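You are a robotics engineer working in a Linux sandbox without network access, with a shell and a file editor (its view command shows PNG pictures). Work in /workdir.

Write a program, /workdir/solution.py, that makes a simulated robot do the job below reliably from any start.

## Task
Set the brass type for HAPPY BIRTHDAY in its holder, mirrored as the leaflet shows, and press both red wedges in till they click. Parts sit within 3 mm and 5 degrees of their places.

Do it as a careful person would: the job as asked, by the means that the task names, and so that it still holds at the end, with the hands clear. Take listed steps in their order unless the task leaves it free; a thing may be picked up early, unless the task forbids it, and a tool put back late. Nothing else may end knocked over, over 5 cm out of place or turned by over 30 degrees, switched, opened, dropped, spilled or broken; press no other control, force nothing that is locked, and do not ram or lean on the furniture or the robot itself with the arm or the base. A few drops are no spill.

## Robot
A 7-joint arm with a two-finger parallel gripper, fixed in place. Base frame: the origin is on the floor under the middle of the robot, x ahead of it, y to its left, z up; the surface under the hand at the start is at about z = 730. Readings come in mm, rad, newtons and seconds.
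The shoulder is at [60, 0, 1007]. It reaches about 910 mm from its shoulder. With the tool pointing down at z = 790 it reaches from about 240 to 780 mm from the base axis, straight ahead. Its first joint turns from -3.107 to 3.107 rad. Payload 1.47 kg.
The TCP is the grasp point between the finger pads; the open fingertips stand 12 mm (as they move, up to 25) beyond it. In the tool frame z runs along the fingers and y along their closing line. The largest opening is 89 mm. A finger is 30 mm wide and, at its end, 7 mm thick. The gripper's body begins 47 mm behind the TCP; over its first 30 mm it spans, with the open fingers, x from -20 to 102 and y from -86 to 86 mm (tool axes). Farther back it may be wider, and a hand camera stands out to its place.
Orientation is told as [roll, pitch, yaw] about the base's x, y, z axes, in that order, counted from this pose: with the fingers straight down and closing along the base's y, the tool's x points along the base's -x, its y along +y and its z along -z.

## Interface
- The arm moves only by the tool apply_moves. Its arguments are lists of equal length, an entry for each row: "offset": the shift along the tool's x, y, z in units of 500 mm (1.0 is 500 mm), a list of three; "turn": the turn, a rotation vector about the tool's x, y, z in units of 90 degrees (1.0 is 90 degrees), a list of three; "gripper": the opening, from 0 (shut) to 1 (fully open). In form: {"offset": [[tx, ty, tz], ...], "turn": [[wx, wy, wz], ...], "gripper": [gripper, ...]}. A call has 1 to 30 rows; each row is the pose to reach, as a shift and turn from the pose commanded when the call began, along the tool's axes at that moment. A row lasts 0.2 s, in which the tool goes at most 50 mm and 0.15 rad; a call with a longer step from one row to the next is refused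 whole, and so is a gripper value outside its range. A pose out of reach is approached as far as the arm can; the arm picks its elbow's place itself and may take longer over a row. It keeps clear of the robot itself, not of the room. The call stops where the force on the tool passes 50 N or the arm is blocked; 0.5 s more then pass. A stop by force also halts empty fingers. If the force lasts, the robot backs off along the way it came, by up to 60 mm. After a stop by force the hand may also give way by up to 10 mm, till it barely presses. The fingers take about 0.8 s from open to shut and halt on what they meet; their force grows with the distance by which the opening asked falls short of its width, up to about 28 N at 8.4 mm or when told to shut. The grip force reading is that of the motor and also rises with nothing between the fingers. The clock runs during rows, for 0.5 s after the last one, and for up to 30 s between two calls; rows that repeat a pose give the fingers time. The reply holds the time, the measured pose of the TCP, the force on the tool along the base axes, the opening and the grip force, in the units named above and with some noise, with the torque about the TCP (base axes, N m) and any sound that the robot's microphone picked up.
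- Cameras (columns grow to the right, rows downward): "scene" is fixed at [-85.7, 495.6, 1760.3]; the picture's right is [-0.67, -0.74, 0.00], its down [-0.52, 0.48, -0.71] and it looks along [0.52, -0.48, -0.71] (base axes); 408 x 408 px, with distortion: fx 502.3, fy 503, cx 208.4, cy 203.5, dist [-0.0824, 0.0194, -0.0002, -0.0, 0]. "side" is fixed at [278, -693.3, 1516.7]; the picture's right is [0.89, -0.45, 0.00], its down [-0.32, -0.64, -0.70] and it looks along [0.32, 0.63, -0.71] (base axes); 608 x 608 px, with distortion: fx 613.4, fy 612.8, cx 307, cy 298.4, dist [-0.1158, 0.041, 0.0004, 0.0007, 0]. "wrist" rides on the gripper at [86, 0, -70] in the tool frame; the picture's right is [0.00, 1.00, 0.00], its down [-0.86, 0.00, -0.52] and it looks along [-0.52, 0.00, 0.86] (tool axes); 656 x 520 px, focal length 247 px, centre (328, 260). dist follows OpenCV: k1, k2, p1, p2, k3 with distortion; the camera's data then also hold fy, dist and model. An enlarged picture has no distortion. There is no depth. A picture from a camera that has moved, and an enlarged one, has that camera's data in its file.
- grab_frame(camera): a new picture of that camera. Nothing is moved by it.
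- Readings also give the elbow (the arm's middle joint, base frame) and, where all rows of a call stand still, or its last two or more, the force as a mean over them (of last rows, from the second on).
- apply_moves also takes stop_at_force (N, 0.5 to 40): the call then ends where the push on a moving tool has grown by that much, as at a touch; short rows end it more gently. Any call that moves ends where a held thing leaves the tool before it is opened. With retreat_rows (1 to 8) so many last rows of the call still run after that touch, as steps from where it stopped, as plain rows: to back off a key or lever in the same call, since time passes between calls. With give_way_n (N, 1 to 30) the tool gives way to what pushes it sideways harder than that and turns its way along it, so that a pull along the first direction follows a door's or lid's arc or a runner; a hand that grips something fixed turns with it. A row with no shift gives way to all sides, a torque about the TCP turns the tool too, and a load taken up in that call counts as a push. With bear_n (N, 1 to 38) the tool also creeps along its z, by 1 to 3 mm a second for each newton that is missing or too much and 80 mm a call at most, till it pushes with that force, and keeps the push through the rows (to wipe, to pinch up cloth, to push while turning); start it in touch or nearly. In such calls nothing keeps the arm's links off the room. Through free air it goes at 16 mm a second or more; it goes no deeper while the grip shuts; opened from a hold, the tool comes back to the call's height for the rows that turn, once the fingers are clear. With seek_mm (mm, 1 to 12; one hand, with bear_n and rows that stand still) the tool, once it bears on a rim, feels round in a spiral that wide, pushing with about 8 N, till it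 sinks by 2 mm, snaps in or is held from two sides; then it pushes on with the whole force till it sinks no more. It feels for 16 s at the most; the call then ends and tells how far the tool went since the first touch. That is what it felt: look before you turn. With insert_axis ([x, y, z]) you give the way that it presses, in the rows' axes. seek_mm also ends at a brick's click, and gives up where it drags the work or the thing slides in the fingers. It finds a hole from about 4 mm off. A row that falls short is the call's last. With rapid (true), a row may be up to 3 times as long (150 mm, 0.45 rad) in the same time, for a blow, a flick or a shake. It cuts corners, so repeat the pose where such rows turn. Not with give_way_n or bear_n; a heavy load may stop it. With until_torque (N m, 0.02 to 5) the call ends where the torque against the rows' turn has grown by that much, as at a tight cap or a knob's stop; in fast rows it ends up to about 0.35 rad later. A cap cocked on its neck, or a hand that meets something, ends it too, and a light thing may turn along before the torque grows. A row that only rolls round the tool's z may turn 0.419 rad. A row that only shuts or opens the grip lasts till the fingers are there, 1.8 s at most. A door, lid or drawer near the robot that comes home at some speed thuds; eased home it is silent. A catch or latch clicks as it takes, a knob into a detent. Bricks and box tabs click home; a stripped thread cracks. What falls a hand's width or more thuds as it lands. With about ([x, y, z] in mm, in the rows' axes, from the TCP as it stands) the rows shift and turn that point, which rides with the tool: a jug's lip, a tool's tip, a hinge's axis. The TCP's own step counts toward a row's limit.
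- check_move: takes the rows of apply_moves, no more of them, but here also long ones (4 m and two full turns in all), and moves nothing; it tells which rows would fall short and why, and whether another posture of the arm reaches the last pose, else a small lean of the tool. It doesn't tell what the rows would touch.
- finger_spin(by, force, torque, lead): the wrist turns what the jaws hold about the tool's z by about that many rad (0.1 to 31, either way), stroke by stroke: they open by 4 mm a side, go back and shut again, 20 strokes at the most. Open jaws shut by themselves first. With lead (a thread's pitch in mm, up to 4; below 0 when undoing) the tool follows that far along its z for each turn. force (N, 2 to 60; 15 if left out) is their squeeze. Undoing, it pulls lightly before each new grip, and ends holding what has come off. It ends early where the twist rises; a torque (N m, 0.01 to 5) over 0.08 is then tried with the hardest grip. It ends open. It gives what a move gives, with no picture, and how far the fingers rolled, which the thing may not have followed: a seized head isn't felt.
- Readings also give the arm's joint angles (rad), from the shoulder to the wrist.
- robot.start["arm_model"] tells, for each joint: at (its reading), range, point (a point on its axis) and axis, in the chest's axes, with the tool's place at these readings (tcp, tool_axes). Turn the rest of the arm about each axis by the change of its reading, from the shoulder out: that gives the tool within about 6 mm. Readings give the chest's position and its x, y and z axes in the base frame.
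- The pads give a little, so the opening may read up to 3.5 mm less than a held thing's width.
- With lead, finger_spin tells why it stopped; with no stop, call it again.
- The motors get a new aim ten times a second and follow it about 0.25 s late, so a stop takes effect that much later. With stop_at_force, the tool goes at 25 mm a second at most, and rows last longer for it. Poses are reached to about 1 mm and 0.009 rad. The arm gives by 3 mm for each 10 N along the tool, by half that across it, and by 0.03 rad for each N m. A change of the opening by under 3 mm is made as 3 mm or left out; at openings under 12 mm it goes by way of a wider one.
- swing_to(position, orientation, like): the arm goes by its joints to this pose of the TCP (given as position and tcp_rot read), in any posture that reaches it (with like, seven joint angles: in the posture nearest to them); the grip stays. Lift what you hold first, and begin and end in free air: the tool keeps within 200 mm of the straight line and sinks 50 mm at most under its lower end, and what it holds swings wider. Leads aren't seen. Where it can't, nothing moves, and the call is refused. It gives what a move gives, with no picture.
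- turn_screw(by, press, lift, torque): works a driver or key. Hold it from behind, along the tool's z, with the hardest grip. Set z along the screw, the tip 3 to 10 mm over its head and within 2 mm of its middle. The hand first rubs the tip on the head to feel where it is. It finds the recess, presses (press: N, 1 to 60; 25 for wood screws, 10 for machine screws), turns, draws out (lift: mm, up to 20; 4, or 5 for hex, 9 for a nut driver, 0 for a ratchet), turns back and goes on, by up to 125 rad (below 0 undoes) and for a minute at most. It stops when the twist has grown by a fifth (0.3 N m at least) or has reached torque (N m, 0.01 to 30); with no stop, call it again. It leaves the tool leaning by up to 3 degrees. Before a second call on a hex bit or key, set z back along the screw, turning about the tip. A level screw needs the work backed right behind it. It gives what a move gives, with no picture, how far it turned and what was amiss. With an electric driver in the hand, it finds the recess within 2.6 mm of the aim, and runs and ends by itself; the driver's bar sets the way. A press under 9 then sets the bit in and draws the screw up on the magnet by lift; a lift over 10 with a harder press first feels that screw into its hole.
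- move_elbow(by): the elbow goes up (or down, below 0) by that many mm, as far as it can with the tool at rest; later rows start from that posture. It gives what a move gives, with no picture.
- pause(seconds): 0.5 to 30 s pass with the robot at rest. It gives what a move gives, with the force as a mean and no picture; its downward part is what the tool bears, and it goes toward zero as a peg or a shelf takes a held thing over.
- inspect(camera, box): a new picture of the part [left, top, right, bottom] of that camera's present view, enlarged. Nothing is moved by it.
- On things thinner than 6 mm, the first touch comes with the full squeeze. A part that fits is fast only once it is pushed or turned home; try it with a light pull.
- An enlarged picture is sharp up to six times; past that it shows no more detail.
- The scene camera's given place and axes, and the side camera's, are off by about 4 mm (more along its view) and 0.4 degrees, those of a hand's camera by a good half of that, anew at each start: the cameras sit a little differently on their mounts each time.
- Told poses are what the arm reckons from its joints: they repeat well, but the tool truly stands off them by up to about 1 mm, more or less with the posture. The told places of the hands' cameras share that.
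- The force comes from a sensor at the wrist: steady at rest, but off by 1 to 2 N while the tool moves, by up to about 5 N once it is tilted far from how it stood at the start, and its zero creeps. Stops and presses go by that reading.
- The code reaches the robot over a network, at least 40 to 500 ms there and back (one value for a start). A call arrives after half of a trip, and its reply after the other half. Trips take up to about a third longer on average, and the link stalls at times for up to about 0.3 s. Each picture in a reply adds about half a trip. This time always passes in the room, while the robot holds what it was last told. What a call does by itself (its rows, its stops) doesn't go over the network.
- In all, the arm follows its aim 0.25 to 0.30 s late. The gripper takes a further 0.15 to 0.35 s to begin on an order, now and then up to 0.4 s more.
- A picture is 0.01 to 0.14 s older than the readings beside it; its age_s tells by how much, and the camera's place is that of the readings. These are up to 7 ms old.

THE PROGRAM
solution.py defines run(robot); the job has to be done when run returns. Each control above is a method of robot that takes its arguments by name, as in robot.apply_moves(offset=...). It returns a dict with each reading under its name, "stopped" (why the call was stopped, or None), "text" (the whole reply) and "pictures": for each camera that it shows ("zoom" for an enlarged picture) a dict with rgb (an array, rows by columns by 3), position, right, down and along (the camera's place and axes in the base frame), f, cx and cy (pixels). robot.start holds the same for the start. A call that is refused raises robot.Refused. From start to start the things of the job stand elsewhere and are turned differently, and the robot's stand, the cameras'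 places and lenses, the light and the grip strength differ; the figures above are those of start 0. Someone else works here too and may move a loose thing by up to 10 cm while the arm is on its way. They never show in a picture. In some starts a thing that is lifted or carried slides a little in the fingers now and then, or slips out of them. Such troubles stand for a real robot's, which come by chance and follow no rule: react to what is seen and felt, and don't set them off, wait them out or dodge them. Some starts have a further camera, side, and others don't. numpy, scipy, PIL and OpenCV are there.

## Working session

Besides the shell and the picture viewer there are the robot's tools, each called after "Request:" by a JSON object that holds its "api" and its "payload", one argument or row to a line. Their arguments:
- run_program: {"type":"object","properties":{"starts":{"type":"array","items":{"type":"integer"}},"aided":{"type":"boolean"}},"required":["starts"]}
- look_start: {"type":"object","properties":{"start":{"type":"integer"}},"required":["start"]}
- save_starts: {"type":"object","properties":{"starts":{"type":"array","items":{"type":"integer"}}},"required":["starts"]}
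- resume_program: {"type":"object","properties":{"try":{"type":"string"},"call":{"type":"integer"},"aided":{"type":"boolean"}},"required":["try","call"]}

Start 0 reads:
time: 0.0
position: [318.3, -396.2, 1019.8]
tcp_rot: [0.0, 0.0, 0.002]
wrist_force: [0.0, 0.0, 0.0]
ft_torque: [0.0, 0.0, 0.0]
width: 88.9
grasp_force: 0.1
joint angles: [-0.965, -0.017, -0.03, 1.908, 0.0, 1.251, 2.147]
elbow: [85.9, -40.0, 1300.9]
chest position: [-0.0, 0.1, 1007.1]
chest axes: [[1.0, 0.0004, 0.0], [-0.0004, 1.0, 0.0], [0.0, 0.0, 1.0]]
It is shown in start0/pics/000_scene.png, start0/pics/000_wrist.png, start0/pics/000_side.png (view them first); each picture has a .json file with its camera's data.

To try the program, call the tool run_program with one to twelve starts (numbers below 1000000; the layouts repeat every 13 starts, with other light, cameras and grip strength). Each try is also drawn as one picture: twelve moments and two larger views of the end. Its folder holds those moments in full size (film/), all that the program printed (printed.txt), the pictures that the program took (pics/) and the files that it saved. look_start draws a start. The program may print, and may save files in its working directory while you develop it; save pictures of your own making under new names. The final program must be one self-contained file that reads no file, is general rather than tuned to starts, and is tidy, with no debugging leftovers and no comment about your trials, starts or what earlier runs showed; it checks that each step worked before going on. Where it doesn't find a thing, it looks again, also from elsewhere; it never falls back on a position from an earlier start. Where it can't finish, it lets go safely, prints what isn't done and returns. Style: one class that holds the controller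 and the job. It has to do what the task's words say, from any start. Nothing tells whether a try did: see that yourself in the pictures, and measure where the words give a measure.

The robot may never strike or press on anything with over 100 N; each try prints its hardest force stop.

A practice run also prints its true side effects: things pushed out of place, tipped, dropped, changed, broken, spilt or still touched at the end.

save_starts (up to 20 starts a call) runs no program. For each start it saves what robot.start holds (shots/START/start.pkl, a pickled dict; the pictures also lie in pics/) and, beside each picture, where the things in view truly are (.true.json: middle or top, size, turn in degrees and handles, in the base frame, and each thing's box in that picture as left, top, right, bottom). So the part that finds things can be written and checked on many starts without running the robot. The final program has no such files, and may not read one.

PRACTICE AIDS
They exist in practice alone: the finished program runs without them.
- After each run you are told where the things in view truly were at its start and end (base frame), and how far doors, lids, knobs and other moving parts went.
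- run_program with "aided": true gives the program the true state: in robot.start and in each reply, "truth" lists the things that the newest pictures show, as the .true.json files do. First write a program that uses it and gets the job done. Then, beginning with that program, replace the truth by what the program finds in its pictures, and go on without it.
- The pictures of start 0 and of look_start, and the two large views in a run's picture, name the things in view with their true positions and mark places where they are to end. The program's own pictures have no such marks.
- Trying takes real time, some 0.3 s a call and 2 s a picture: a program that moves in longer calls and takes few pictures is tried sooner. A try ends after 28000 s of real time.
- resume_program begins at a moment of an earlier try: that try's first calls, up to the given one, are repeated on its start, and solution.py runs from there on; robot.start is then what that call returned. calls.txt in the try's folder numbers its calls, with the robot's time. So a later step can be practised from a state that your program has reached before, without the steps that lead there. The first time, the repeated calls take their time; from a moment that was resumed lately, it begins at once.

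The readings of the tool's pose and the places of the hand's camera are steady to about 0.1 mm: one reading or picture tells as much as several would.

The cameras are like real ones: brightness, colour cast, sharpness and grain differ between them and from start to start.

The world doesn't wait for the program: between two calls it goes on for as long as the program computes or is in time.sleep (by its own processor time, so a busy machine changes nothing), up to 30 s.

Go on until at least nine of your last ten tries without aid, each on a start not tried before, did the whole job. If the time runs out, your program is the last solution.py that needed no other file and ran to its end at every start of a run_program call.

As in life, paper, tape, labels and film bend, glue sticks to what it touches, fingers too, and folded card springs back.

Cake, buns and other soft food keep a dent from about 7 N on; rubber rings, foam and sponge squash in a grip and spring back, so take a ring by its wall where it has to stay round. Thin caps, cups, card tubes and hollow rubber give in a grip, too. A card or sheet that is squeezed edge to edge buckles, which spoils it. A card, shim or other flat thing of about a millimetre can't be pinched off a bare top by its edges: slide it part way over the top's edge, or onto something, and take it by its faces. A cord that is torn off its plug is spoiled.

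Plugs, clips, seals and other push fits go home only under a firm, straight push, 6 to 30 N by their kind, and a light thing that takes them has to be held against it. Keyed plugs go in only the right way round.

```bash
cd /workdir; ls -laR . | head -50; cat start0/pics/*.json; nproc; free -g
```

```text
.:
total 16
drwxr-xr-x  4 agent agent 4096 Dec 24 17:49 .
drwxr-xr-x 22 root  root  4096 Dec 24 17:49 ..
drwxr-xr-x  2 agent agent 4096 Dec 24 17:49 pics
drwxr-xr-x  3 agent agent 4096 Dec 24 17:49 start0

./pics:
total 8
drwxr-xr-x 2 agent agent 4096 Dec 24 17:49 .
drwxr-xr-x 4 agent agent 4096 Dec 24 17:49 ..

./start0:
total 12
drwxr-xr-x 3 agent agent 4096 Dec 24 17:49 .
drwxr-xr-x 4 agent agent 4096 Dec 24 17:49 ..
drwxr-xr-x 2 agent agent 4096 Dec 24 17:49 pics

./start0/pics:
total 1228
drwxr-xr-x 2 agent agent   4096 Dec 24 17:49 .
drwxr-xr-x 3 agent agent   4096 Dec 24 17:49 ..
-rw-r--r-- 1 agent agent    273 Jan  1  1970 000_scene.json
-rw-r--r-- 1 agent agent 237410 Jan  1  1970 000_scene.png
-rw-r--r-- 1 agent agent    272 Jan  1  1970 000_side.json
-rw-r--r-- 1 agent agent 497637 Jan  1  1970 000_side.png
-rw-r--r-- 1 agent agent    191 Jan  1  1970 000_wrist.json
-rw-r--r-- 1 agent agent 496360 Jan  1  1970 000_wrist.png
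{"position": [-85.7, 495.6, 1760.3], "right": [-0.6728, -0.7398, 0.0], "down": [-0.5229, 0.4755, -0.7075], "along": [0.5234, -0.476, -0.7067], "f": 502.3, "cx": 208.4, "cy": 203.5, "fy": 503.0, "dist": [-0.0824, 0.0194, -0.0002, -0.0, 0], "model": "radial", "age_s": 0.048}{"position": [278.0, -693.3, 1516.7], "right": [0.8934, -0.4492, 0.0], "down": [-0.3203, -0.637, -0.7012], "along": [0.315, 0.6265, -0.7129], "f": 613.4, "cx": 307.0, "cy": 298.4, "fy": 612.8, "dist": [-0.1158, 0.041, 0.0004, 0.0007, 0], "model": "radial", "age_s": 0.043}{"position": [233.1, -397.4, 1090.3], "right": [-0.0006, 1.0, 0.0021], "down": [0.856, -0.0006, 0.517], "along": [0.517, 0.0021, -0.856], "f": 246.8, "cx": 328.0, "cy": 260.0, "age_s": 0.038}2
               total        used        free      shared  buff/cache   available
Mem:               3           0           3           0           0           3
Swap:              0           0           0
```

View /workdir/start0/pics/000_scene.png

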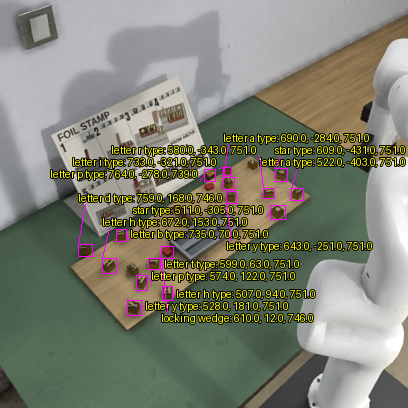

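View /workdir/start0/pics/000_wrist.png

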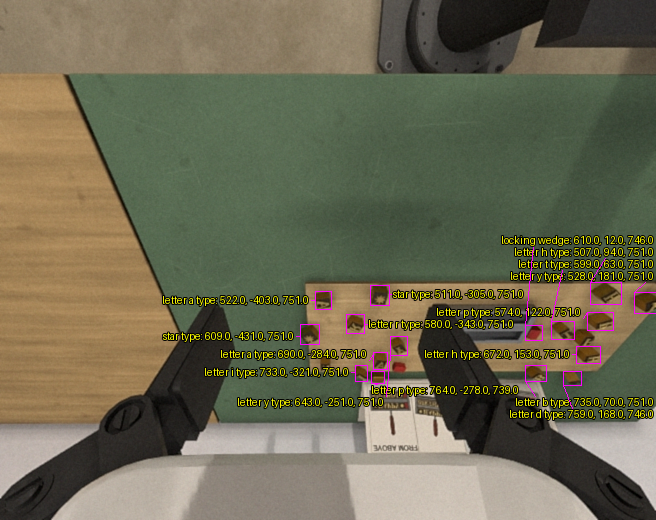

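View /workdir/start0/pics/000_side.png

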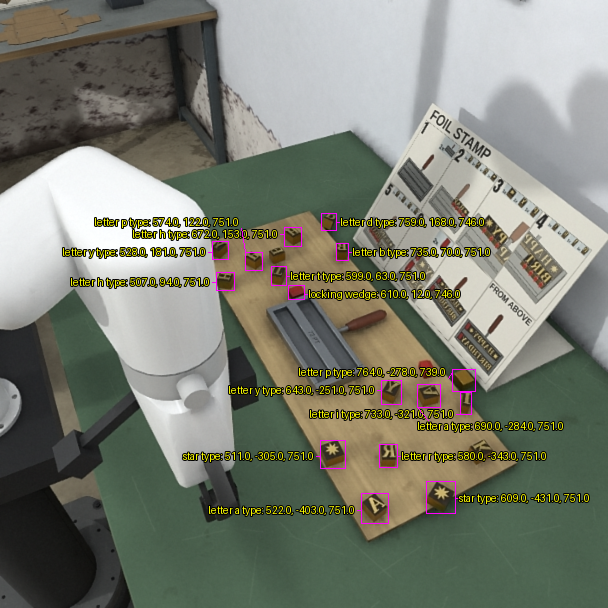

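Request:
{"api": "save_starts", "payload": {
  "starts": [0,1,2,3,4,5,6,7,8,9,10,11,12]
}}

```text
shots/0: start.pkl, pics/000_scene.true.json, pics/000_wrist.true.json, pics/000_side.true.json
shots/1: start.pkl, pics/000_scene.true.json, pics/000_wrist.true.json, pics/000_side.true.json
shots/2: start.pkl, pics/000_scene.true.json, pics/000_wrist.true.json, pics/000_side.true.json
shots/3: start.pkl, pics/000_scene.true.json, pics/000_wrist.true.json, pics/000_side.true.json
shots/4: start.pkl, pics/000_scene.true.json, pics/000_wrist.true.json, pics/000_side.true.json
shots/5: start.pkl, pics/000_scene.true.json, pics/000_wrist.true.json, pics/000_side.true.json
shots/6: start.pkl, pics/000_scene.true.json, pics/000_wrist.true.json, pics/000_side.true.json
shots/7: start.pkl, pics/000_scene.true.json, pics/000_wrist.true.json, pics/000_side.true.json
shots/8: start.pkl, pics/000_scene.true.json, pics/000_wrist.true.json, pics/000_side.true.json
shots/9: start.pkl, pics/000_scene.true.json, pics/000_wrist.true.json, pics/000_side.true.json
shots/10: start.pkl, pics/000_scene.true.json, pics/000_wrist.true.json, pics/000_side.true.json
shots/11: start.pkl, pics/000_scene.true.json, pics/000_wrist.true.json, pics/000_side.true.json
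shots/12: start.pkl, pics/000_scene.true.json, pics/000_wrist.true.json, pics/000_side.true.json
```

Request:
{"api": "look_start", "payload": {
  "start": 1
}}

```text
time: 0.0
position: [278.5, 397.9, 992.9]
tcp_rot: [0.0, 0.0, 0.002]
wrist_force: [0.0, 0.0, 0.0]
ft_torque: [0.0, 0.0, 0.0]
width: 88.8
grasp_force: 0.0
joint angles: [1.065, -0.068, 0.003, 2.042, 0.0, 1.168, -2.073]
elbow: [75.9, 29.0, 1303.0]
chest position: [-0.1, 0.1, 1007.0]
chest axes: [[1.0, 0.0004, 0.0], [-0.0004, 1.0, 0.0], [0.0, 0.0, 1.0]]
pictures: runs/002_start1/pics/000_scene.png, runs/002_start1/pics/000_wrist.png, runs/002_start1/pics/000_side.png
```

```bash
cd /workdir; ls -R shots/0 runs; cat shots/0/pics/000_side.true.json; echo; python3 -c "
import pickle
d=pickle.load(open('shots/0/start.pkl','rb'))
for k,v in d.items():
    if k!='pictures': print(k,v)
for k,v in d['pictures'].items(): print(k,{a:(b if a!='rgb' else b.shape) for a,b in v.items()})
"; python3 -c "import cv2,scipy,numpy,sys;print(cv2.__version__,scipy.__version__,numpy.__version__,sys.version)"; pip list 2>/dev/null
```

```text
runs:
002_start1

runs/002_start1:
pics

runs/002_start1/pics:
000_scene.json
000_scene.png
000_side.json
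000_side.png
000_wrist.json
000_wrist.png

shots/0:
pics
start.pkl

shots/0/pics:
000_scene.json
000_scene.png
000_scene.true.json
000_side.json
000_side.png
000_side.true.json
000_wrist.json
000_wrist.png
000_wrist.true.json
{"time_s": 0.0, "things": [{"name": "star type", "centre": [511.0, -305.0, 751.0], "size": [27.0, 25.0, 23.0], "yaw": 174.0, "tilt": 0, "foot_top_z": [739.0, 762.0], "box": [320, 440, 345, 468]}, {"name": "letter h type", "centre": [672.0, 153.0, 751.0], "size": [21.0, 25.0, 23.0], "yaw": 13.0, "tilt": 0, "foot_top_z": [739.0, 762.0], "box": [284, 227, 301, 246]}, {"name": "letter a type", "centre": [522.0, -403.0, 751.0], "size": [22.0, 25.0, 23.0], "yaw": 10.0, "tilt": 0, "foot_top_z": [739.0, 762.0], "box": [361, 493, 388, 523]}, {"name": "letter p type", "centre": [764.0, -278.0, 739.0], "size": [18.0, 25.0, 23.0], "yaw": 179.0, "tilt": 90, "foot_top_z": [730.0, 748.0], "box": [452, 369, 475, 391]}, {"name": "letter p type", "centre": [574.0, 122.0, 751.0], "size": [18.0, 25.0, 23.0], "yaw": -154.0, "tilt": 0, "foot_top_z": [739.0, 762.0], "box": [245, 252, 262, 270]}, {"name": "letter y type", "centre": [528.0, 181.0, 751.0], "size": [20.0, 25.0, 23.0], "yaw": -58.0, "tilt": 0, "foot_top_z": [739.0, 762.0], "box": [212, 241, 228, 259]}, {"name": "star type", "centre": [609.0, -431.0, 751.0], "size": [27.0, 25.0, 23.0], "yaw": 118.0, "tilt": 0, "foot_top_z": [739.0, 762.0], "box": [426, 481, 455, 513]}, {"name": "letter b type", "centre": [735.0, 70.0, 751.0], "size": [20.0, 25.0, 23.0], "yaw": -28.0, "tilt": 0, "foot_top_z": [739.0, 762.0], "box": [336, 243, 348, 260]}, {"name": "letter i type", "centre": [733.0, -321.0, 751.0], "size": [12.0, 25.0, 23.0], "yaw": 138.0, "tilt": 0, "foot_top_z": [739.0, 762.0], "box": [460, 392, 471, 414]}, {"name":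 "letter r type", "centre": [580.0, -343.0, 751.0], "size": [20.0, 25.0, 23.0], "yaw": -27.0, "tilt": 0, "foot_top_z": [739.0, 762.0], "box": [379, 444, 397, 467]}, {"name": "letter t type", "centre": [599.0, 63.0, 751.0], "size": [19.0, 25.0, 23.0], "yaw": 137.0, "tilt": 0, "foot_top_z": [739.0, 762.0], "box": [271, 266, 286, 285]}, {"name": "letter h type", "centre": [507.0, 94.0, 751.0], "size": [21.0, 25.0, 23.0], "yaw": -127.0, "tilt": 0, "foot_top_z": [739.0, 762.0], "box": [216, 272, 234, 290]}, {"name": "letter d type", "centre": [759.0, 168.0, 746.0], "size": [21.0, 25.0, 23.0], "yaw": 131.0, "tilt": 20, "foot_top_z": [730.0, 763.0], "box": [321, 213, 336, 230]}, {"name": "letter a type", "centre": [690.0, -284.0, 751.0], "size": [22.0, 25.0, 23.0], "yaw": 80.0, "tilt": 0, "foot_top_z": [739.0, 762.0], "box": [417, 384, 440, 407]}, {"name": "letter y type", "centre": [643.0, -251.0, 751.0], "size": [20.0, 25.0, 23.0], "yaw": -55.0, "tilt": 0, "foot_top_z": [739.0, 762.0], "box": [381, 380, 401, 404]}, {"name": "locking wedge", "centre": [610.0, 12.0, 746.0], "size": [14.0, 25.0, 20.0], "yaw": -93.0, "tilt": 90, "foot_top_z": [739.0, 753.0], "box": [288, 285, 304, 299]}]}
stopped None
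text time: 0.0
position: [318.3, -396.2, 1019.8]
tcp_rot: [0.0, 0.0, 0.002]
wrist_force: [0.0, 0.0, 0.0]
ft_torque: [0.0, 0.0, 0.0]
width: 88.9
grasp_force: 0.1
joint angles: [-0.965, -0.017, -0.03, 1.908, 0.0, 1.251, 2.147]
elbow: [85.9, -40.0, 1300.9]
chest position: [-0.0, 0.1, 1007.1]
chest axes: [[1.0, 0.0004, 0.0], [-0.0004, 1.0, 0.0], [0.0, 0.0, 1.0]]
time 0.0
position [318.3, -396.2, 1019.8]
tcp_rot [0.0, 0.0, 0.002]
wrist_force [0.0, 0.0, 0.0]
ft_torque [0.0, 0.0, 0.0]
width 88.9
grasp_force 0.1
joint angles [-0.965, -0.017, -0.03, 1.908, 0.0, 1.251, 2.147]
elbow [85.9, -40.0, 1300.9]
chest position [-0.0, 0.1, 1007.1]
chest axes [[1.0, 0.0004, 0.0], [-0.0004, 1.0, 0.0], [0.0, 0.0, 1.0]]
arm_model {'at': [-0.96447, -0.01676, -0.02897, 1.9073, -0.00017, 1.2514, 2.14763], 'range': [[-3.05433, 3.05433], [-2.02458, 2.05949], [-3.05433, 3.05433], [-0.05236, 3.15905], [-3.05433, 3.05433], [-1.65806, 3.10669], [-3.05433, 3.05433]], 'point': [[60.0, 0.0, 0.0], [60.0, 0.0, 0.0], [57.2, 4.0, 293.0], [85.8, -39.9, 293.8], [276.6, -332.8, 259.8], [276.6, -332.8, 259.8], [318.1, -396.4, 162.7]], 'axis': [[0.0, 0.0, 1.0], [0.8218, 0.5698, 0.0], [-0.0096, 0.0138, 0.9999], [0.8379, 0.5458, 0.0005], [0.5182, -0.7954, -0.3143], [0.8379, 0.5458, 0.0004], [0.0001, 0.0005, -1.0]], 'slides': [False, False, False, False, False, False, False], 'tcp': [318.1, -396.4, 12.9], 'tool_axes': [[-1.0, -0.0005, -0.0001], [-0.0005, 1.0, 0.0005], [0.0001, 0.0005, -1.0]]}
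scene {'position': array([ -85.7,  495.6, 1760.3]), 'right': array([-0.6728, -0.7398,  0.    ]), 'down': array([-0.5229,  0.4755, -0.7075]), 'along': array([ 0.5234, -0.476 , -0.7067]), 'f': 502.3, 'cx': 208.4, 'cy': 203.5, 'fy': 503.0, 'dist': array([-0.0824,  0.0194, -0.0002, -0.    ,  0.    ]), 'model': 'radial', 'age_s': 0.048, 'rgb': (408, 408, 3)}
wrist {'position': array([ 233.1, -397.4, 1090.3]), 'right': array([-6.0e-04,  1.0e+00,  2.1e-03]), 'down': array([ 8.56e-01, -6.00e-04,  5.17e-01]), 'along': array([ 0.517 ,  0.0021, -0.856 ]), 'f': 246.8, 'cx': 328.0, 'cy': 260.0, 'age_s': 0.038, 'rgb': (520, 656, 3)}
side {'position': array([ 278. , -693.3, 1516.7]), 'right': array([ 0.8934, -0.4492,  0.    ]), 'down': array([-0.3203, -0.637 , -0.7012]), 'along': array([ 0.315 ,  0.6265, -0.7129]), 'f': 613.4, 'cx': 307.0, 'cy': 298.4, 'fy': 612.8, 'dist': array([-0.1158,  0.041 ,  0.0004,  0.0007,  0.    ]), 'model': 'radial', 'age_s': 0.043, 'rgb': (608, 608, 3)}
4.12.0 1.16.1 2.3.5 3.13.15 (main, Aug  5 2026, 12:25:43) [GCC 15.3.0]
```

View /workdir/runs/002_start1/pics/000_side.png

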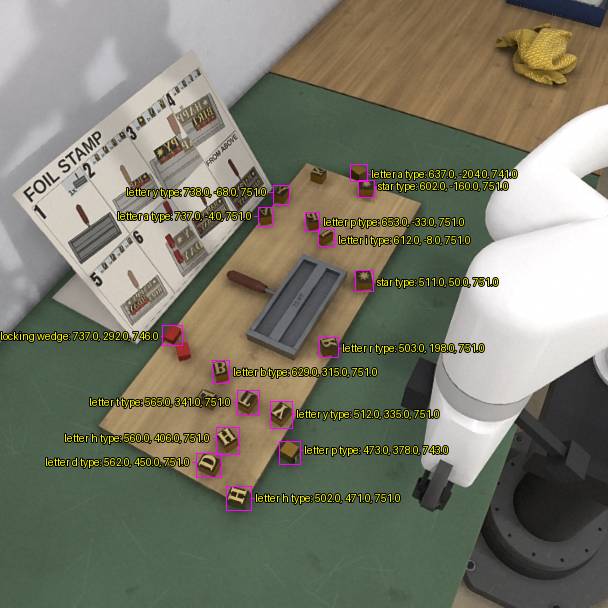

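```bash
cd /workdir; cat > tr.py <<'E'
import json,sys,pickle,glob
for s in map(int,sys.argv[1:]):
    d=pickle.load(open(f'shots/{s}/start.pkl','rb'))
    print('==',s,d['position'],d['tcp_rot'],list(d['pictures']),d['chest position'])
    seen={}
    for f in glob.glob(f'shots/{s}/pics/*.true.json'):
        j=json.load(open(f))
        for t in j['things']:
            seen[(t['name'],tuple(t['centre']))]=t
        for k in j:
            if k not in('things','time_s'): print(k,j[k])
    for k in sorted(seen):
        t=seen[k]; print('  ',{a:b for a,b in t.items() if a!='box'}.values())
E
python3 tr.py 0 1 2 3 4 5 6 7 8 9 10 11 12 | sed 's/dict_values//'
```

```text
== 0 [318.3, -396.2, 1019.8] [0.0, 0.0, 0.002] ['scene', 'wrist', 'side'] [-0.0, 0.1, 1007.1]
   (['letter a type', [522.0, -403.0, 751.0], [22.0, 25.0, 23.0], 10.0, 0, [739.0, 762.0]])
   (['letter a type', [690.0, -284.0, 751.0], [22.0, 25.0, 23.0], 80.0, 0, [739.0, 762.0]])
   (['letter b type', [735.0, 70.0, 751.0], [20.0, 25.0, 23.0], -28.0, 0, [739.0, 762.0]])
   (['letter d type', [759.0, 168.0, 746.0], [21.0, 25.0, 23.0], 131.0, 20, [730.0, 763.0]])
   (['letter h type', [507.0, 94.0, 751.0], [21.0, 25.0, 23.0], -127.0, 0, [739.0, 762.0]])
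   (['letter h type', [672.0, 153.0, 751.0], [21.0, 25.0, 23.0], 13.0, 0, [739.0, 762.0]])
   (['letter i type', [733.0, -321.0, 751.0], [12.0, 25.0, 23.0], 138.0, 0, [739.0, 762.0]])
   (['letter p type', [574.0, 122.0, 751.0], [18.0, 25.0, 23.0], -154.0, 0, [739.0, 762.0]])
   (['letter p type', [764.0, -278.0, 739.0], [18.0, 25.0, 23.0], 179.0, 90, [730.0, 748.0]])
   (['letter r type', [580.0, -343.0, 751.0], [20.0, 25.0, 23.0], -27.0, 0, [739.0, 762.0]])
   (['letter t type', [599.0, 63.0, 751.0], [19.0, 25.0, 23.0], 137.0, 0, [739.0, 762.0]])
   (['letter y type', [528.0, 181.0, 751.0], [20.0, 25.0, 23.0], -58.0, 0, [739.0, 762.0]])
   (['letter y type', [643.0, -251.0, 751.0], [20.0, 25.0, 23.0], -55.0, 0, [739.0, 762.0]])
   (['locking wedge', [610.0, 12.0, 746.0], [14.0, 25.0, 20.0], -93.0, 90, [739.0, 753.0]])
   (['star type', [511.0, -305.0, 751.0], [27.0, 25.0, 23.0], 174.0, 0, [739.0, 762.0]])
   (['star type', [609.0, -431.0, 751.0], [27.0, 25.0, 23.0], 118.0, 0, [739.0, 762.0]])
== 1 [278.5, 397.9, 992.9] [0.0, 0.0, 0.002] ['scene', 'wrist', 'side'] [-0.1, 0.1, 1007.0]
   (['letter a type', [637.0, -204.0, 741.0], [22.0, 25.0, 23.0], -125.0, 90, [730.0, 751.0]])
   (['letter a type', [737.0, -4.0, 751.0], [22.0, 25.0, 23.0], 42.0, 0, [739.0, 762.0]])
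   (['letter b type', [629.0, 315.0, 751.0], [20.0, 25.0, 23.0], 43.0, 0, [739.0, 762.0]])
   (['letter d type', [562.0, 450.0, 751.0], [21.0, 25.0, 23.0], 94.0, 0, [739.0, 762.0]])
   (['letter h type', [502.0, 471.0, 751.0], [21.0, 25.0, 23.0], -78.0, 0, [739.0, 762.0]])
   (['letter h type', [560.0, 406.0, 751.0], [21.0, 25.0, 23.0], -115.0, 0, [739.0, 762.0]])
   (['letter i type', [612.0, -8.0, 751.0], [12.0, 25.0, 23.0], 158.0, 0, [739.0, 762.0]])
   (['letter p type', [473.0, 378.0, 743.0], [18.0, 25.0, 23.0], 86.0, 90, [730.0, 755.0]])
   (['letter p type', [653.0, -33.0, 751.0], [18.0, 25.0, 23.0], -137.0, 0, [739.0, 762.0]])
   (['letter r type', [503.0, 198.0, 751.0], [20.0, 25.0, 23.0], -45.0, 0, [739.0, 762.0]])
   (['letter t type', [565.0, 341.0, 751.0], [19.0, 25.0, 23.0], -3.0, 0, [739.0, 762.0]])
   (['letter y type', [512.0, 335.0, 751.0], [20.0, 25.0, 23.0], -9.0, 0, [739.0, 762.0]])
   (['letter y type', [738.0, -68.0, 751.0], [20.0, 25.0, 23.0], -179.0, 0, [739.0, 762.0]])
   (['locking wedge', [737.0, 292.0, 746.0], [14.0, 25.0, 20.0], 4.0, 90, [739.0, 753.0]])
   (['star type', [511.0, 50.0, 751.0], [27.0, 25.0, 23.0], -55.0, 0, [739.0, 762.0]])
   (['star type', [602.0, -160.0, 751.0], [27.0, 25.0, 23.0], 27.0, 0, [739.0, 762.0]])
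== 2 [448.4, -115.9, 1054.1] [0.0, 0.0, 0.002] ['scene', 'wrist', 'side'] [0.0, 0.1, 1007.1]
   (['letter a type', [520.0, 40.0, 741.0], [22.0, 25.0, 23.0], 22.0, 90, [730.0, 751.0]])
   (['letter a type', [772.0, -17.0, 751.0], [22.0, 25.0, 23.0], 15.0, 0, [739.0, 762.0]])
   (['letter b type', [723.0, 358.0, 751.0], [20.0, 25.0, 23.0], 165.0, 0, [739.0, 762.0]])
   (['letter d type', [562.0, 167.0, 751.0], [21.0, 25.0, 23.0], 100.0, 0, [739.0, 762.0]])
   (['letter h type', [637.0, 442.0, 751.0], [21.0, 25.0, 23.0], -60.0, 0, [739.0, 762.0]])
   (['letter h type', [788.0, 466.0, 751.0], [21.0, 25.0, 23.0], -36.0, 0, [739.0, 762.0]])
   (['letter i type', [706.0, -22.0, 751.0], [12.0, 25.0, 23.0], -102.0, 0, [739.0, 762.0]])
   (['letter p type', [644.0, 313.0, 751.0], [18.0, 25.0, 23.0], -48.0, 0, [739.0, 762.0]])
   (['letter p type', [745.0, 497.0, 739.0], [18.0, 25.0, 23.0], -89.0, 90, [730.0, 748.0]])
   (['letter r type', [549.0, 287.0, 751.0], [20.0, 25.0, 23.0], -126.0, 0, [739.0, 762.0]])
   (['letter t type', [784.0, 312.0, 751.0], [19.0, 25.0, 23.0], 89.0, 0, [739.0, 762.0]])
   (['letter y type', [550.0, 417.0, 751.0], [20.0, 25.0, 23.0], -58.0, 0, [739.0, 762.0]])
   (['letter y type', [647.0, -69.0, 751.0], [20.0, 25.0, 23.0], 62.0, 0, [739.0, 762.0]])
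   (['locking wedge', [630.0, -13.0, 746.0], [14.0, 25.0, 20.0], -87.0, 90, [739.0, 753.0]])
   (['star type', [559.0, -155.0, 751.0], [27.0, 25.0, 23.0], 81.0, 0, [739.0, 762.0]])
   (['star type', [705.0, -157.0, 751.0], [27.0, 25.0, 23.0], -65.0, 0, [739.0, 762.0]])
== 3 [319.3, 418.4, 1049.1] [0.0, 0.0, 0.0] ['scene', 'wrist', 'side'] [-0.2, 0.1, 1007.1]
   (['letter a type', [604.0, -215.0, 741.0], [22.0, 25.0, 23.0], -33.0, 90, [730.0, 751.0]])
   (['letter a type', [675.0, -19.0, 751.0], [22.0, 25.0, 23.0], -125.0, 0, [739.0, 762.0]])
   (['letter b type', [660.0, 278.0, 751.0], [20.0, 25.0, 23.0], -173.0, 0, [739.0, 762.0]])
   (['letter d type', [563.0, 451.0, 751.0], [21.0, 25.0, 23.0], -96.0, 0, [739.0, 762.0]])
   (['letter h type', [466.0, 76.0, 743.0], [21.0, 25.0, 23.0], 94.0, 90, [730.0, 755.0]])
   (['letter h type', [510.0, 170.0, 751.0], [21.0, 25.0, 23.0], -97.0, 0, [739.0, 762.0]])
   (['letter i type', [737.0, -9.0, 751.0], [12.0, 25.0, 23.0], -149.0, 0, [739.0, 762.0]])
   (['letter p type', [580.0, 402.0, 751.0], [18.0, 25.0, 23.0], 156.0, 0, [739.0, 762.0]])
   (['letter p type', [629.0, -72.0, 751.0], [18.0, 25.0, 23.0], 105.0, 0, [739.0, 762.0]])
   (['letter r type', [684.0, -105.0, 751.0], [20.0, 25.0, 23.0], 36.0, 0, [739.0, 762.0]])
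   (['letter t type', [707.0, 346.0, 751.0], [19.0, 25.0, 23.0], -50.0, 0, [739.0, 762.0]])
   (['letter y type', [505.0, 334.0, 751.0], [20.0, 25.0, 23.0], 165.0, 0, [739.0, 762.0]])
   (['letter y type', [580.0, -49.0, 751.0], [20.0, 25.0, 23.0], -51.0, 0, [739.0, 762.0]])
   (['locking wedge', [742.0, 277.0, 746.0], [14.0, 25.0, 20.0], -32.0, 90, [739.0, 753.0]])
   (['star type', [470.0, -44.0, 743.0], [27.0, 25.0, 23.0], -106.0, 90, [730.0, 755.0]])
   (['star type', [567.0, -110.0, 751.0], [27.0, 25.0, 23.0], 180.0, 0, [739.0, 762.0]])
== 4 [379.9, 94.7, 1086.9] [0.0, -0.002, 0.002] ['scene', 'wrist', 'side'] [0.0, -0.2, 1006.9]
   (['letter a type', [481.0, 1.0, 746.0], [22.0, 25.0, 23.0], -53.0, 21, [730.0, 763.0]])
   (['letter a type', [611.0, -133.0, 751.0], [22.0, 25.0, 23.0], 180.0, 0, [739.0, 762.0]])
   (['letter b type', [606.0, 130.0, 751.0], [20.0, 25.0, 23.0], -124.0, 0, [739.0, 762.0]])
   (['letter d type', [561.0, 307.0, 751.0], [21.0, 25.0, 23.0], 113.0, 0, [739.0, 762.0]])
   (['letter h type', [498.0, 174.0, 751.0], [21.0, 25.0, 23.0], -164.0, 0, [739.0, 762.0]])
   (['letter h type', [737.0, 232.0, 751.0], [21.0, 25.0, 23.0], 74.0, 0, [739.0, 762.0]])
   (['letter i type', [605.0, -173.0, 751.0], [12.0, 25.0, 23.0], 162.0, 0, [739.0, 762.0]])
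   (['letter p type', [621.0, 257.0, 751.0], [18.0, 25.0, 23.0], -86.0, 0, [739.0, 762.0]])
   (['letter p type', [655.0, -148.0, 751.0], [18.0, 25.0, 23.0], 80.0, 0, [739.0, 762.0]])
   (['letter r type', [472.0, -242.0, 740.0], [20.0, 25.0, 23.0], -148.0, 90, [730.0, 750.0]])
   (['letter t type', [652.0, 134.0, 751.0], [19.0, 25.0, 23.0], 74.0, 0, [739.0, 762.0]])
   (['letter y type', [678.0, -222.0, 751.0], [20.0, 25.0, 23.0], -146.0, 0, [739.0, 762.0]])
   (['letter y type', [758.0, 287.0, 746.0], [20.0, 25.0, 23.0], 114.0, 34, [730.0, 763.0]])
   (['locking wedge', [700.0, 149.0, 746.0], [14.0, 25.0, 20.0], 112.0, 90, [739.0, 753.0]])
   (['star type', [482.0, -119.0, 747.0], [27.0, 25.0, 23.0], -49.0, 20, [730.0, 764.0]])
   (['star type', [542.0, -249.0, 751.0], [27.0, 25.0, 23.0], -89.0, 0, [739.0, 762.0]])
== 5 [478.0, 238.3, 994.2] [0.0, 0.0, 0.002] ['scene', 'wrist', 'side'] [-0.1, -0.0, 1007.1]
   (['letter a type', [571.0, -229.0, 751.0], [22.0, 25.0, 23.0], -68.0, 0, [739.0, 762.0]])
   (['letter a type', [585.0, -40.0, 751.0], [22.0, 25.0, 23.0], 106.0, 0, [739.0, 762.0]])
   (['letter b type', [743.0, 315.0, 751.0], [20.0, 25.0, 23.0], 148.0, 0, [739.0, 762.0]])
   (['letter d type', [646.0, 447.0, 740.0], [21.0, 25.0, 23.0], -171.0, 90, [730.0, 751.0]])
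   (['letter h type', [512.0, 301.0, 751.0], [21.0, 25.0, 23.0], -80.0, 0, [739.0, 762.0]])
   (['letter h type', [724.0, 417.0, 751.0], [21.0, 25.0, 23.0], 74.0, 0, [739.0, 762.0]])
   (['letter i type', [708.0, -70.0, 751.0], [12.0, 25.0, 23.0], 95.0, 0, [739.0, 762.0]])
   (['letter p type', [566.0, 410.0, 751.0], [18.0, 25.0, 23.0], -87.0, 0, [739.0, 762.0]])
   (['letter p type', [637.0, -65.0, 751.0], [18.0, 25.0, 23.0], 172.0, 0, [739.0, 762.0]])
   (['letter r type', [768.0, -178.0, 743.0], [20.0, 25.0, 23.0], -97.0, 90, [730.0, 755.0]])
   (['letter t type', [665.0, 220.0, 751.0], [19.0, 25.0, 23.0], -140.0, 0, [739.0, 762.0]])
   (['letter y type', [469.0, 404.0, 743.0], [20.0, 25.0, 23.0], 112.0, 90, [730.0, 755.0]])
   (['letter y type', [568.0, -88.0, 751.0], [20.0, 25.0, 23.0], 157.0, 0, [739.0, 762.0]])
   (['locking wedge', [709.0, 252.0, 746.0], [14.0, 25.0, 20.0], 86.0, 90, [739.0, 753.0]])
   (['star type', [501.0, -215.0, 751.0], [27.0, 25.0, 23.0], -13.0, 0, [739.0, 762.0]])
   (['star type', [516.0, -168.0, 751.0], [27.0, 25.0, 23.0], -79.0, 0, [739.0, 762.0]])
== 6 [388.7, 46.9, 1081.5] [0.0, 0.0, 0.0] ['scene', 'wrist', 'side'] [0.1, -0.0, 1006.9]
   (['letter a type', [554.0, -224.0, 751.0], [22.0, 25.0, 23.0], 10.0, 0, [739.0, 762.0]])
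   (['letter a type', [762.0, 244.0, 741.0], [22.0, 25.0, 23.0], -178.0, 90, [730.0, 751.0]])
   (['letter b type', [700.0, 315.0, 751.0], [20.0, 25.0, 23.0], -92.0, 0, [739.0, 762.0]])
   (['letter d type', [504.0, 201.0, 751.0], [21.0, 25.0, 23.0], 7.0, 0, [739.0, 762.0]])
   (['letter h type', [463.0, 103.0, 740.0], [21.0, 25.0, 23.0], 17.0, 90, [730.0, 751.0]])
   (['letter h type', [578.0, 401.0, 751.0], [21.0, 25.0, 23.0], 27.0, 0, [739.0, 762.0]])
   (['letter i type', [655.0, -73.0, 751.0], [12.0, 25.0, 23.0], -140.0, 0, [739.0, 762.0]])
   (['letter p type', [586.0, -37.0, 751.0], [18.0, 25.0, 23.0], 5.0, 0, [739.0, 762.0]])
   (['letter p type', [710.0, 354.0, 751.0], [18.0, 25.0, 23.0], -71.0, 0, [739.0, 762.0]])
   (['letter r type', [488.0, -244.0, 742.0], [20.0, 25.0, 23.0], -103.0, 0, [730.0, 753.0]])
   (['letter t type', [578.0, 237.0, 751.0], [19.0, 25.0, 23.0], 178.0, 0, [739.0, 762.0]])
   (['letter y type', [668.0, 392.0, 751.0], [20.0, 25.0, 23.0], 13.0, 0, [739.0, 762.0]])
   (['letter y type', [764.0, -71.0, 740.0], [20.0, 25.0, 23.0], 122.0, 90, [730.0, 750.0]])
   (['locking wedge', [626.0, 273.0, 746.0], [14.0, 25.0, 20.0], -13.0, 90, [739.0, 753.0]])
   (['star type', [567.0, -139.0, 751.0], [27.0, 25.0, 23.0], -48.0, 0, [739.0, 762.0]])
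   (['star type', [626.0, -159.0, 751.0], [27.0, 25.0, 23.0], 81.0, 0, [739.0, 762.0]])
== 7 [432.7, -164.0, 1048.6] [0.0, 0.002, 0.0] ['scene', 'wrist', 'side'] [0.1, 0.1, 1007.1]
   (['letter a type', [480.0, -225.0, 746.0], [22.0, 25.0, 23.0], -80.0, 25, [730.0, 762.0]])
   (['letter a type', [671.0, -170.0, 751.0], [22.0, 25.0, 23.0], 100.0, 0, [739.0, 762.0]])
   (['letter b type', [705.0, 253.0, 751.0], [20.0, 25.0, 23.0], -148.0, 0, [739.0, 762.0]])
   (['letter d type', [650.0, 360.0, 751.0], [21.0, 25.0, 23.0], -111.0, 0, [739.0, 762.0]])
   (['letter h type', [474.0, 97.0, 740.0], [21.0, 25.0, 23.0], -102.0, 90, [730.0, 751.0]])
   (['letter h type', [534.0, 225.0, 751.0], [21.0, 25.0, 23.0], 21.0, 0, [739.0, 762.0]])
   (['letter i type', [581.0, -109.0, 751.0], [12.0, 25.0, 23.0], -179.0, 0, [739.0, 762.0]])
   (['letter p type', [484.0, 199.0, 747.0], [18.0, 25.0, 23.0], -62.0, 29, [730.0, 764.0]])
   (['letter p type', [731.0, -174.0, 751.0], [18.0, 25.0, 23.0], 178.0, 0, [739.0, 762.0]])
   (['letter r type', [529.0, -166.0, 751.0], [20.0, 25.0, 23.0], -100.0, 0, [739.0, 762.0]])
   (['letter t type', [664.0, 263.0, 751.0], [19.0, 25.0, 23.0], 23.0, 0, [739.0, 762.0]])
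   (['letter y type', [609.0, 388.0, 746.0], [20.0, 25.0, 23.0], 178.0, 26, [730.0, 762.0]])
   (['letter y type', [718.0, -99.0, 751.0], [20.0, 25.0, 23.0], -141.0, 0, [739.0, 762.0]])
   (['locking wedge', [657.0, -83.0, 746.0], [14.0, 25.0, 20.0], 4.0, 90, [739.0, 753.0]])
   (['star type', [507.0, -316.0, 743.0], [27.0, 25.0, 23.0], 178.0, 90, [730.0, 755.0]])
   (['star type', [602.0, -273.0, 751.0], [27.0, 25.0, 23.0], -165.0, 0, [739.0, 762.0]])
== 8 [396.0, 239.1, 1063.2] [0.0, 0.0, 0.0] ['scene', 'wrist', 'side'] [0.1, -0.2, 1007.0]
   (['letter a type', [670.0, -166.0, 751.0], [22.0, 25.0, 23.0], -67.0, 0, [739.0, 762.0]])
   (['letter a type', [702.0, 22.0, 751.0], [22.0, 25.0, 23.0], 9.0, 0, [739.0, 762.0]])
   (['letter b type', [746.0, 326.0, 751.0], [20.0, 25.0, 23.0], 3.0, 0, [739.0, 762.0]])
   (['letter d type', [677.0, 482.0, 748.0], [21.0, 25.0, 23.0], 147.0, 36, [729.0, 768.0]])
   (['letter h type', [560.0, 285.0, 751.0], [21.0, 25.0, 23.0], -20.0, 0, [739.0, 762.0]])
   (['letter h type', [592.0, 474.0, 751.0], [21.0, 25.0, 23.0], 35.0, 0, [739.0, 762.0]])
   (['letter i type', [783.0, -60.0, 751.0], [12.0, 25.0, 23.0], 119.0, 0, [739.0, 762.0]])
   (['letter p type', [556.0, 194.0, 751.0], [18.0, 25.0, 23.0], 144.0, 0, [739.0, 762.0]])
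   (['letter p type', [665.0, -36.0, 751.0], [18.0, 25.0, 23.0], 79.0, 0, [739.0, 762.0]])
   (['letter r type', [532.0, -144.0, 746.0], [20.0, 25.0, 23.0], -135.0, 24, [730.0, 763.0]])
   (['letter t type', [638.0, 306.0, 751.0], [19.0, 25.0, 23.0], 13.0, 0, [739.0, 762.0]])
   (['letter y type', [582.0, 392.0, 751.0], [20.0, 25.0, 23.0], -19.0, 0, [739.0, 762.0]])
   (['letter y type', [617.0, -23.0, 751.0], [20.0, 25.0, 23.0], 178.0, 0, [739.0, 762.0]])
   (['locking wedge', [652.0, 7.0, 746.0], [14.0, 25.0, 20.0], 16.0, 90, [739.0, 753.0]])
   (['star type', [530.0, 85.0, 746.0], [27.0, 25.0, 23.0], -59.0, 34, [730.0, 763.0]])
   (['star type', [532.0, 148.0, 746.0], [27.0, 25.0, 23.0], -86.0, 28, [730.0, 762.0]])
== 9 [442.4, -136.9, 1025.3] [0.0, 0.0, 0.002] ['scene', 'wrist', 'side'] [-0.1, 0.1, 1006.9]
   (['letter a type', [561.0, -268.0, 751.0], [22.0, 25.0, 23.0], -41.0, 0, [739.0, 762.0]])
   (['letter a type', [713.0, -136.0, 751.0], [22.0, 25.0, 23.0], -146.0, 0, [739.0, 762.0]])
   (['letter b type', [569.0, 206.0, 751.0], [20.0, 25.0, 23.0], 178.0, 0, [739.0, 762.0]])
   (['letter d type', [739.0, 271.0, 751.0], [21.0, 25.0, 23.0], -173.0, 0, [739.0, 762.0]])
   (['letter h type', [509.0, 58.0, 751.0], [21.0, 25.0, 23.0], -57.0, 0, [739.0, 762.0]])
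   (['letter h type', [628.0, 327.0, 751.0], [21.0, 25.0, 23.0], 171.0, 0, [739.0, 762.0]])
   (['letter i type', [660.0, -166.0, 751.0], [12.0, 25.0, 23.0], -25.0, 0, [739.0, 762.0]])
   (['letter p type', [498.0, 124.0, 751.0], [18.0, 25.0, 23.0], 48.0, 0, [739.0, 762.0]])
   (['letter p type', [678.0, -90.0, 751.0], [18.0, 25.0, 23.0], 25.0, 0, [739.0, 762.0]])
   (['letter r type', [510.0, -98.0, 751.0], [20.0, 25.0, 23.0], 11.0, 0, [739.0, 762.0]])
   (['letter t type', [732.0, 213.0, 751.0], [19.0, 25.0, 23.0], -26.0, 0, [739.0, 762.0]])
   (['letter y type', [585.0, -142.0, 751.0], [20.0, 25.0, 23.0], 0.0, 0, [739.0, 762.0]])
   (['letter y type', [620.0, 371.0, 751.0], [20.0, 25.0, 23.0], -1.0, 0, [739.0, 762.0]])
   (['locking wedge', [657.0, 160.0, 746.0], [14.0, 25.0, 20.0], -93.0, 90, [739.0, 753.0]])
   (['star type', [510.0, -201.0, 751.0], [27.0, 25.0, 23.0], 50.0, 0, [739.0, 762.0]])
   (['star type', [718.0, -208.0, 751.0], [27.0, 25.0, 23.0], 46.0, 0, [739.0, 762.0]])
== 10 [427.1, -288.9, 1032.2] [-0.002, 0.0, 0.002] ['scene', 'wrist', 'side'] [0.1, 0.1, 1006.9]
   (['letter a type', [589.0, -224.0, 751.0], [22.0, 25.0, 23.0], 132.0, 0, [739.0, 762.0]])
   (['letter a type', [716.0, -82.0, 751.0], [22.0, 25.0, 23.0], 117.0, 0, [739.0, 762.0]])
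   (['letter b type', [700.0, 315.0, 751.0], [20.0, 25.0, 23.0], -92.0, 0, [739.0, 762.0]])
   (['letter d type', [670.0, 453.0, 740.0], [21.0, 25.0, 23.0], -85.0, 90, [730.0, 751.0]])
   (['letter h type', [534.0, 367.0, 751.0], [21.0, 25.0, 23.0], -125.0, 0, [739.0, 762.0]])
   (['letter h type', [639.0, 456.0, 740.0], [21.0, 25.0, 23.0], 70.0, 90, [730.0, 751.0]])
   (['letter i type', [693.0, -29.0, 751.0], [12.0, 25.0, 23.0], 89.0, 0, [739.0, 762.0]])
   (['letter p type', [508.0, 175.0, 751.0], [18.0, 25.0, 23.0], -63.0, 0, [739.0, 762.0]])
   (['letter p type', [635.0, -30.0, 751.0], [18.0, 25.0, 23.0], -110.0, 0, [739.0, 762.0]])
   (['letter r type', [519.0, -66.0, 751.0], [20.0, 25.0, 23.0], -6.0, 0, [739.0, 762.0]])
   (['letter t type', [690.0, 269.0, 751.0], [19.0, 25.0, 23.0], 107.0, 0, [739.0, 762.0]])
   (['letter y type', [620.0, -125.0, 751.0], [20.0, 25.0, 23.0], 5.0, 0, [739.0, 762.0]])
   (['letter y type', [732.0, 450.0, 743.0], [20.0, 25.0, 23.0], 168.0, 90, [730.0, 755.0]])
   (['locking wedge', [613.0, 273.0, 746.0], [14.0, 25.0, 20.0], 31.0, 90, [739.0, 753.0]])
   (['star type', [499.0, -149.0, 751.0], [27.0, 25.0, 23.0], 104.0, 0, [739.0, 762.0]])
   (['star type', [695.0, -145.0, 751.0], [27.0, 25.0, 23.0], 88.0, 0, [739.0, 762.0]])
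== 11 [405.9, -273.2, 997.6] [0.0, 0.0, 0.0] ['scene', 'wrist', 'side'] [-0.1, 0.1, 1007.0]
   (['letter a type', [473.0, -196.0, 741.0], [22.0, 25.0, 23.0], 157.0, 90, [730.0, 751.0]])
   (['letter a type', [666.0, -161.0, 751.0], [22.0, 25.0, 23.0], 96.0, 0, [739.0, 762.0]])
   (['letter b type', [738.0, 192.0, 751.0], [20.0, 25.0, 23.0], -179.0, 0, [739.0, 762.0]])
   (['letter d type', [772.0, 289.0, 743.0], [21.0, 25.0, 23.0], 92.0, 90, [730.0, 755.0]])
   (['letter h type', [480.0, 32.0, 745.0], [21.0, 25.0, 23.0], 87.0, 24, [730.0, 761.0]])
   (['letter h type', [502.0, 319.0, 751.0], [21.0, 25.0, 23.0], -138.0, 0, [739.0, 762.0]])
   (['letter i type', [624.0, -152.0, 751.0], [12.0, 25.0, 23.0], 99.0, 0, [739.0, 762.0]])
   (['letter p type', [511.0, 172.0, 751.0], [18.0, 25.0, 23.0], 104.0, 0, [739.0, 762.0]])
   (['letter p type', [707.0, -191.0, 751.0], [18.0, 25.0, 23.0], 96.0, 0, [739.0, 762.0]])
   (['letter r type', [607.0, -321.0, 751.0], [20.0, 25.0, 23.0], 22.0, 0, [739.0, 762.0]])
   (['letter t type', [759.0, 108.0, 739.0], [19.0, 25.0, 23.0], 0.0, 90, [730.0, 749.0]])
   (['letter y type', [620.0, -225.0, 751.0], [20.0, 25.0, 23.0], 5.0, 0, [739.0, 762.0]])
   (['letter y type', [693.0, 323.0, 751.0], [20.0, 25.0, 23.0], 5.0, 0, [739.0, 762.0]])
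   (['locking wedge', [688.0, 185.0, 746.0], [14.0, 25.0, 20.0], -67.0, 90, [739.0, 753.0]])
   (['star type', [483.0, -36.0, 747.0], [27.0, 25.0, 23.0], 42.0, 20, [730.0, 764.0]])
   (['star type', [686.0, -350.0, 746.0], [27.0, 25.0, 23.0], 60.0, 30, [730.0, 763.0]])
== 12 [492.8, -205.8, 994.5] [0.0, 0.0, 0.0] ['scene', 'wrist', 'side'] [-0.0, 0.2, 1007.0]
   (['letter a type', [566.0, -270.0, 751.0], [22.0, 25.0, 23.0], -116.0, 0, [739.0, 762.0]])
   (['letter a type', [610.0, 205.0, 751.0], [22.0, 25.0, 23.0], 40.0, 0, [739.0, 762.0]])
   (['letter b type', [655.0, 223.0, 751.0], [20.0, 25.0, 23.0], 94.0, 0, [739.0, 762.0]])
   (['letter d type', [715.0, 331.0, 751.0], [21.0, 25.0, 23.0], -117.0, 0, [739.0, 762.0]])
   (['letter h type', [498.0, 253.0, 751.0], [21.0, 25.0, 23.0], 126.0, 0, [739.0, 762.0]])
   (['letter h type', [531.0, 361.0, 751.0], [21.0, 25.0, 23.0], -1.0, 0, [739.0, 762.0]])
   (['letter i type', [757.0, -133.0, 736.0], [12.0, 25.0, 23.0], 180.0, 90, [730.0, 742.0]])
   (['letter p type', [584.0, 386.0, 747.0], [18.0, 25.0, 23.0], 28.0, 29, [730.0, 764.0]])
   (['letter p type', [624.0, -77.0, 751.0], [18.0, 25.0, 23.0], 95.0, 0, [739.0, 762.0]])
   (['letter r type', [476.0, -227.0, 740.0], [20.0, 25.0, 23.0], 47.0, 90, [730.0, 750.0]])
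   (['letter t type', [736.0, 170.0, 751.0], [19.0, 25.0, 23.0], -147.0, 0, [739.0, 762.0]])
   (['letter y type', [511.0, 151.0, 751.0], [20.0, 25.0, 23.0], -147.0, 0, [739.0, 762.0]])
   (['letter y type', [620.0, -175.0, 751.0], [20.0, 25.0, 23.0], 5.0, 0, [739.0, 762.0]])
   (['locking wedge', [755.0, -78.0, 737.0], [14.0, 25.0, 20.0], 2.0, 90, [730.0, 744.0]])
   (['star type', [512.0, -91.0, 751.0], [27.0, 25.0, 23.0], -23.0, 0, [739.0, 762.0]])
   (['star type', [766.0, -255.0, 743.0], [27.0, 25.0, 23.0], -97.0, 90, [730.0, 755.0]])
```

```bash
cd /workdir; mkdir -p dev; cat > dev/base.py <<'E'
import numpy as np, cv2, pickle
from scipy.spatial.transform import Rotation as Rot
DOWN = np.diag([-1.0, 1.0, -1.0])
def rpy2R(r): return Rot.from_euler('xyz', r).as_matrix() @ DOWN
class Base:
    def __init__(s, robot):
        s.r = robot; s.last = robot.start
        s.p = np.array(robot.start['position'], float); s.R = rpy2R(robot.start['tcp_rot']); s.g = 1.0
        s.n = 0
    def go(s, p=None, R=None, g=None, step=45., **kw):
        p = s.p if p is None else np.array(p, float); R = s.R if R is None else R; g = s.g if g is None else g
        d = s.R.T @ (p - s.p); w = Rot.from_matrix(s.R.T @ R).as_rotvec()
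        n = int(max(1, np.ceil(np.linalg.norm(d) / step), np.ceil(np.linalg.norm(w) / 0.14)))
        if n > 30:
            s.go((s.p + p) / 2, s.R @ Rot.from_rotvec(w / 2).as_matrix(), g, step, **kw); return s.go(p, R, g, step, **kw)
        k = np.arange(1, n + 1)[:, None] / n
        o = s.r.apply_moves(offset=(k * d / 500).tolist(), turn=(k * w / (np.pi / 2)).tolist(), gripper=[g] * n, **kw)
        s.p, s.R, s.g, s.last = p, R, g, o
        if o['stopped']:
            print('STOP', o['text']); s.p = np.array(o['position']); s.R = rpy2R(o['tcp_rot'])
        return o
    def save(s, name, pic):
        pickle.dump(pic, open(name + '.pkl', 'wb'))
E
cat > dev/e1.py <<'E'
def run(robot):
    b = Base(robot)
    print(robot.start.keys())
    print(robot.start.get('truth'))
    o = robot.inspect(camera='side', box=[370, 90, 600, 400]); print(o['text'], o.keys()); 
    z = o['pictures']['zoom']; print({k: (v if k != 'rgb' else v.shape) for k, v in z.items()})
    o = b.go([520, -110, 1000], DOWN); print(o['text'], list(o['pictures']))
    o = robot.grab_frame(camera='wrist'); print(o['text'])
    R = Rot.from_euler('y', -25, degrees=True).as_matrix() @ DOWN
    o = b.go([640, -110, 950], R); print(o['text'])
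    o = robot.grab_frame(camera='wrist')
    for box in ([150,50,330,200],[326,50,506,200],[150,180,330,330],[326,180,506,330]):
        o = robot.inspect(camera='wrist', box=box)
        z = o['pictures']['zoom']; print({k: (v if k != 'rgb' else v.shape) for k, v in z.items()})
E
cat dev/base.py dev/e1.py > solution.py
```

```text
(no output)
```

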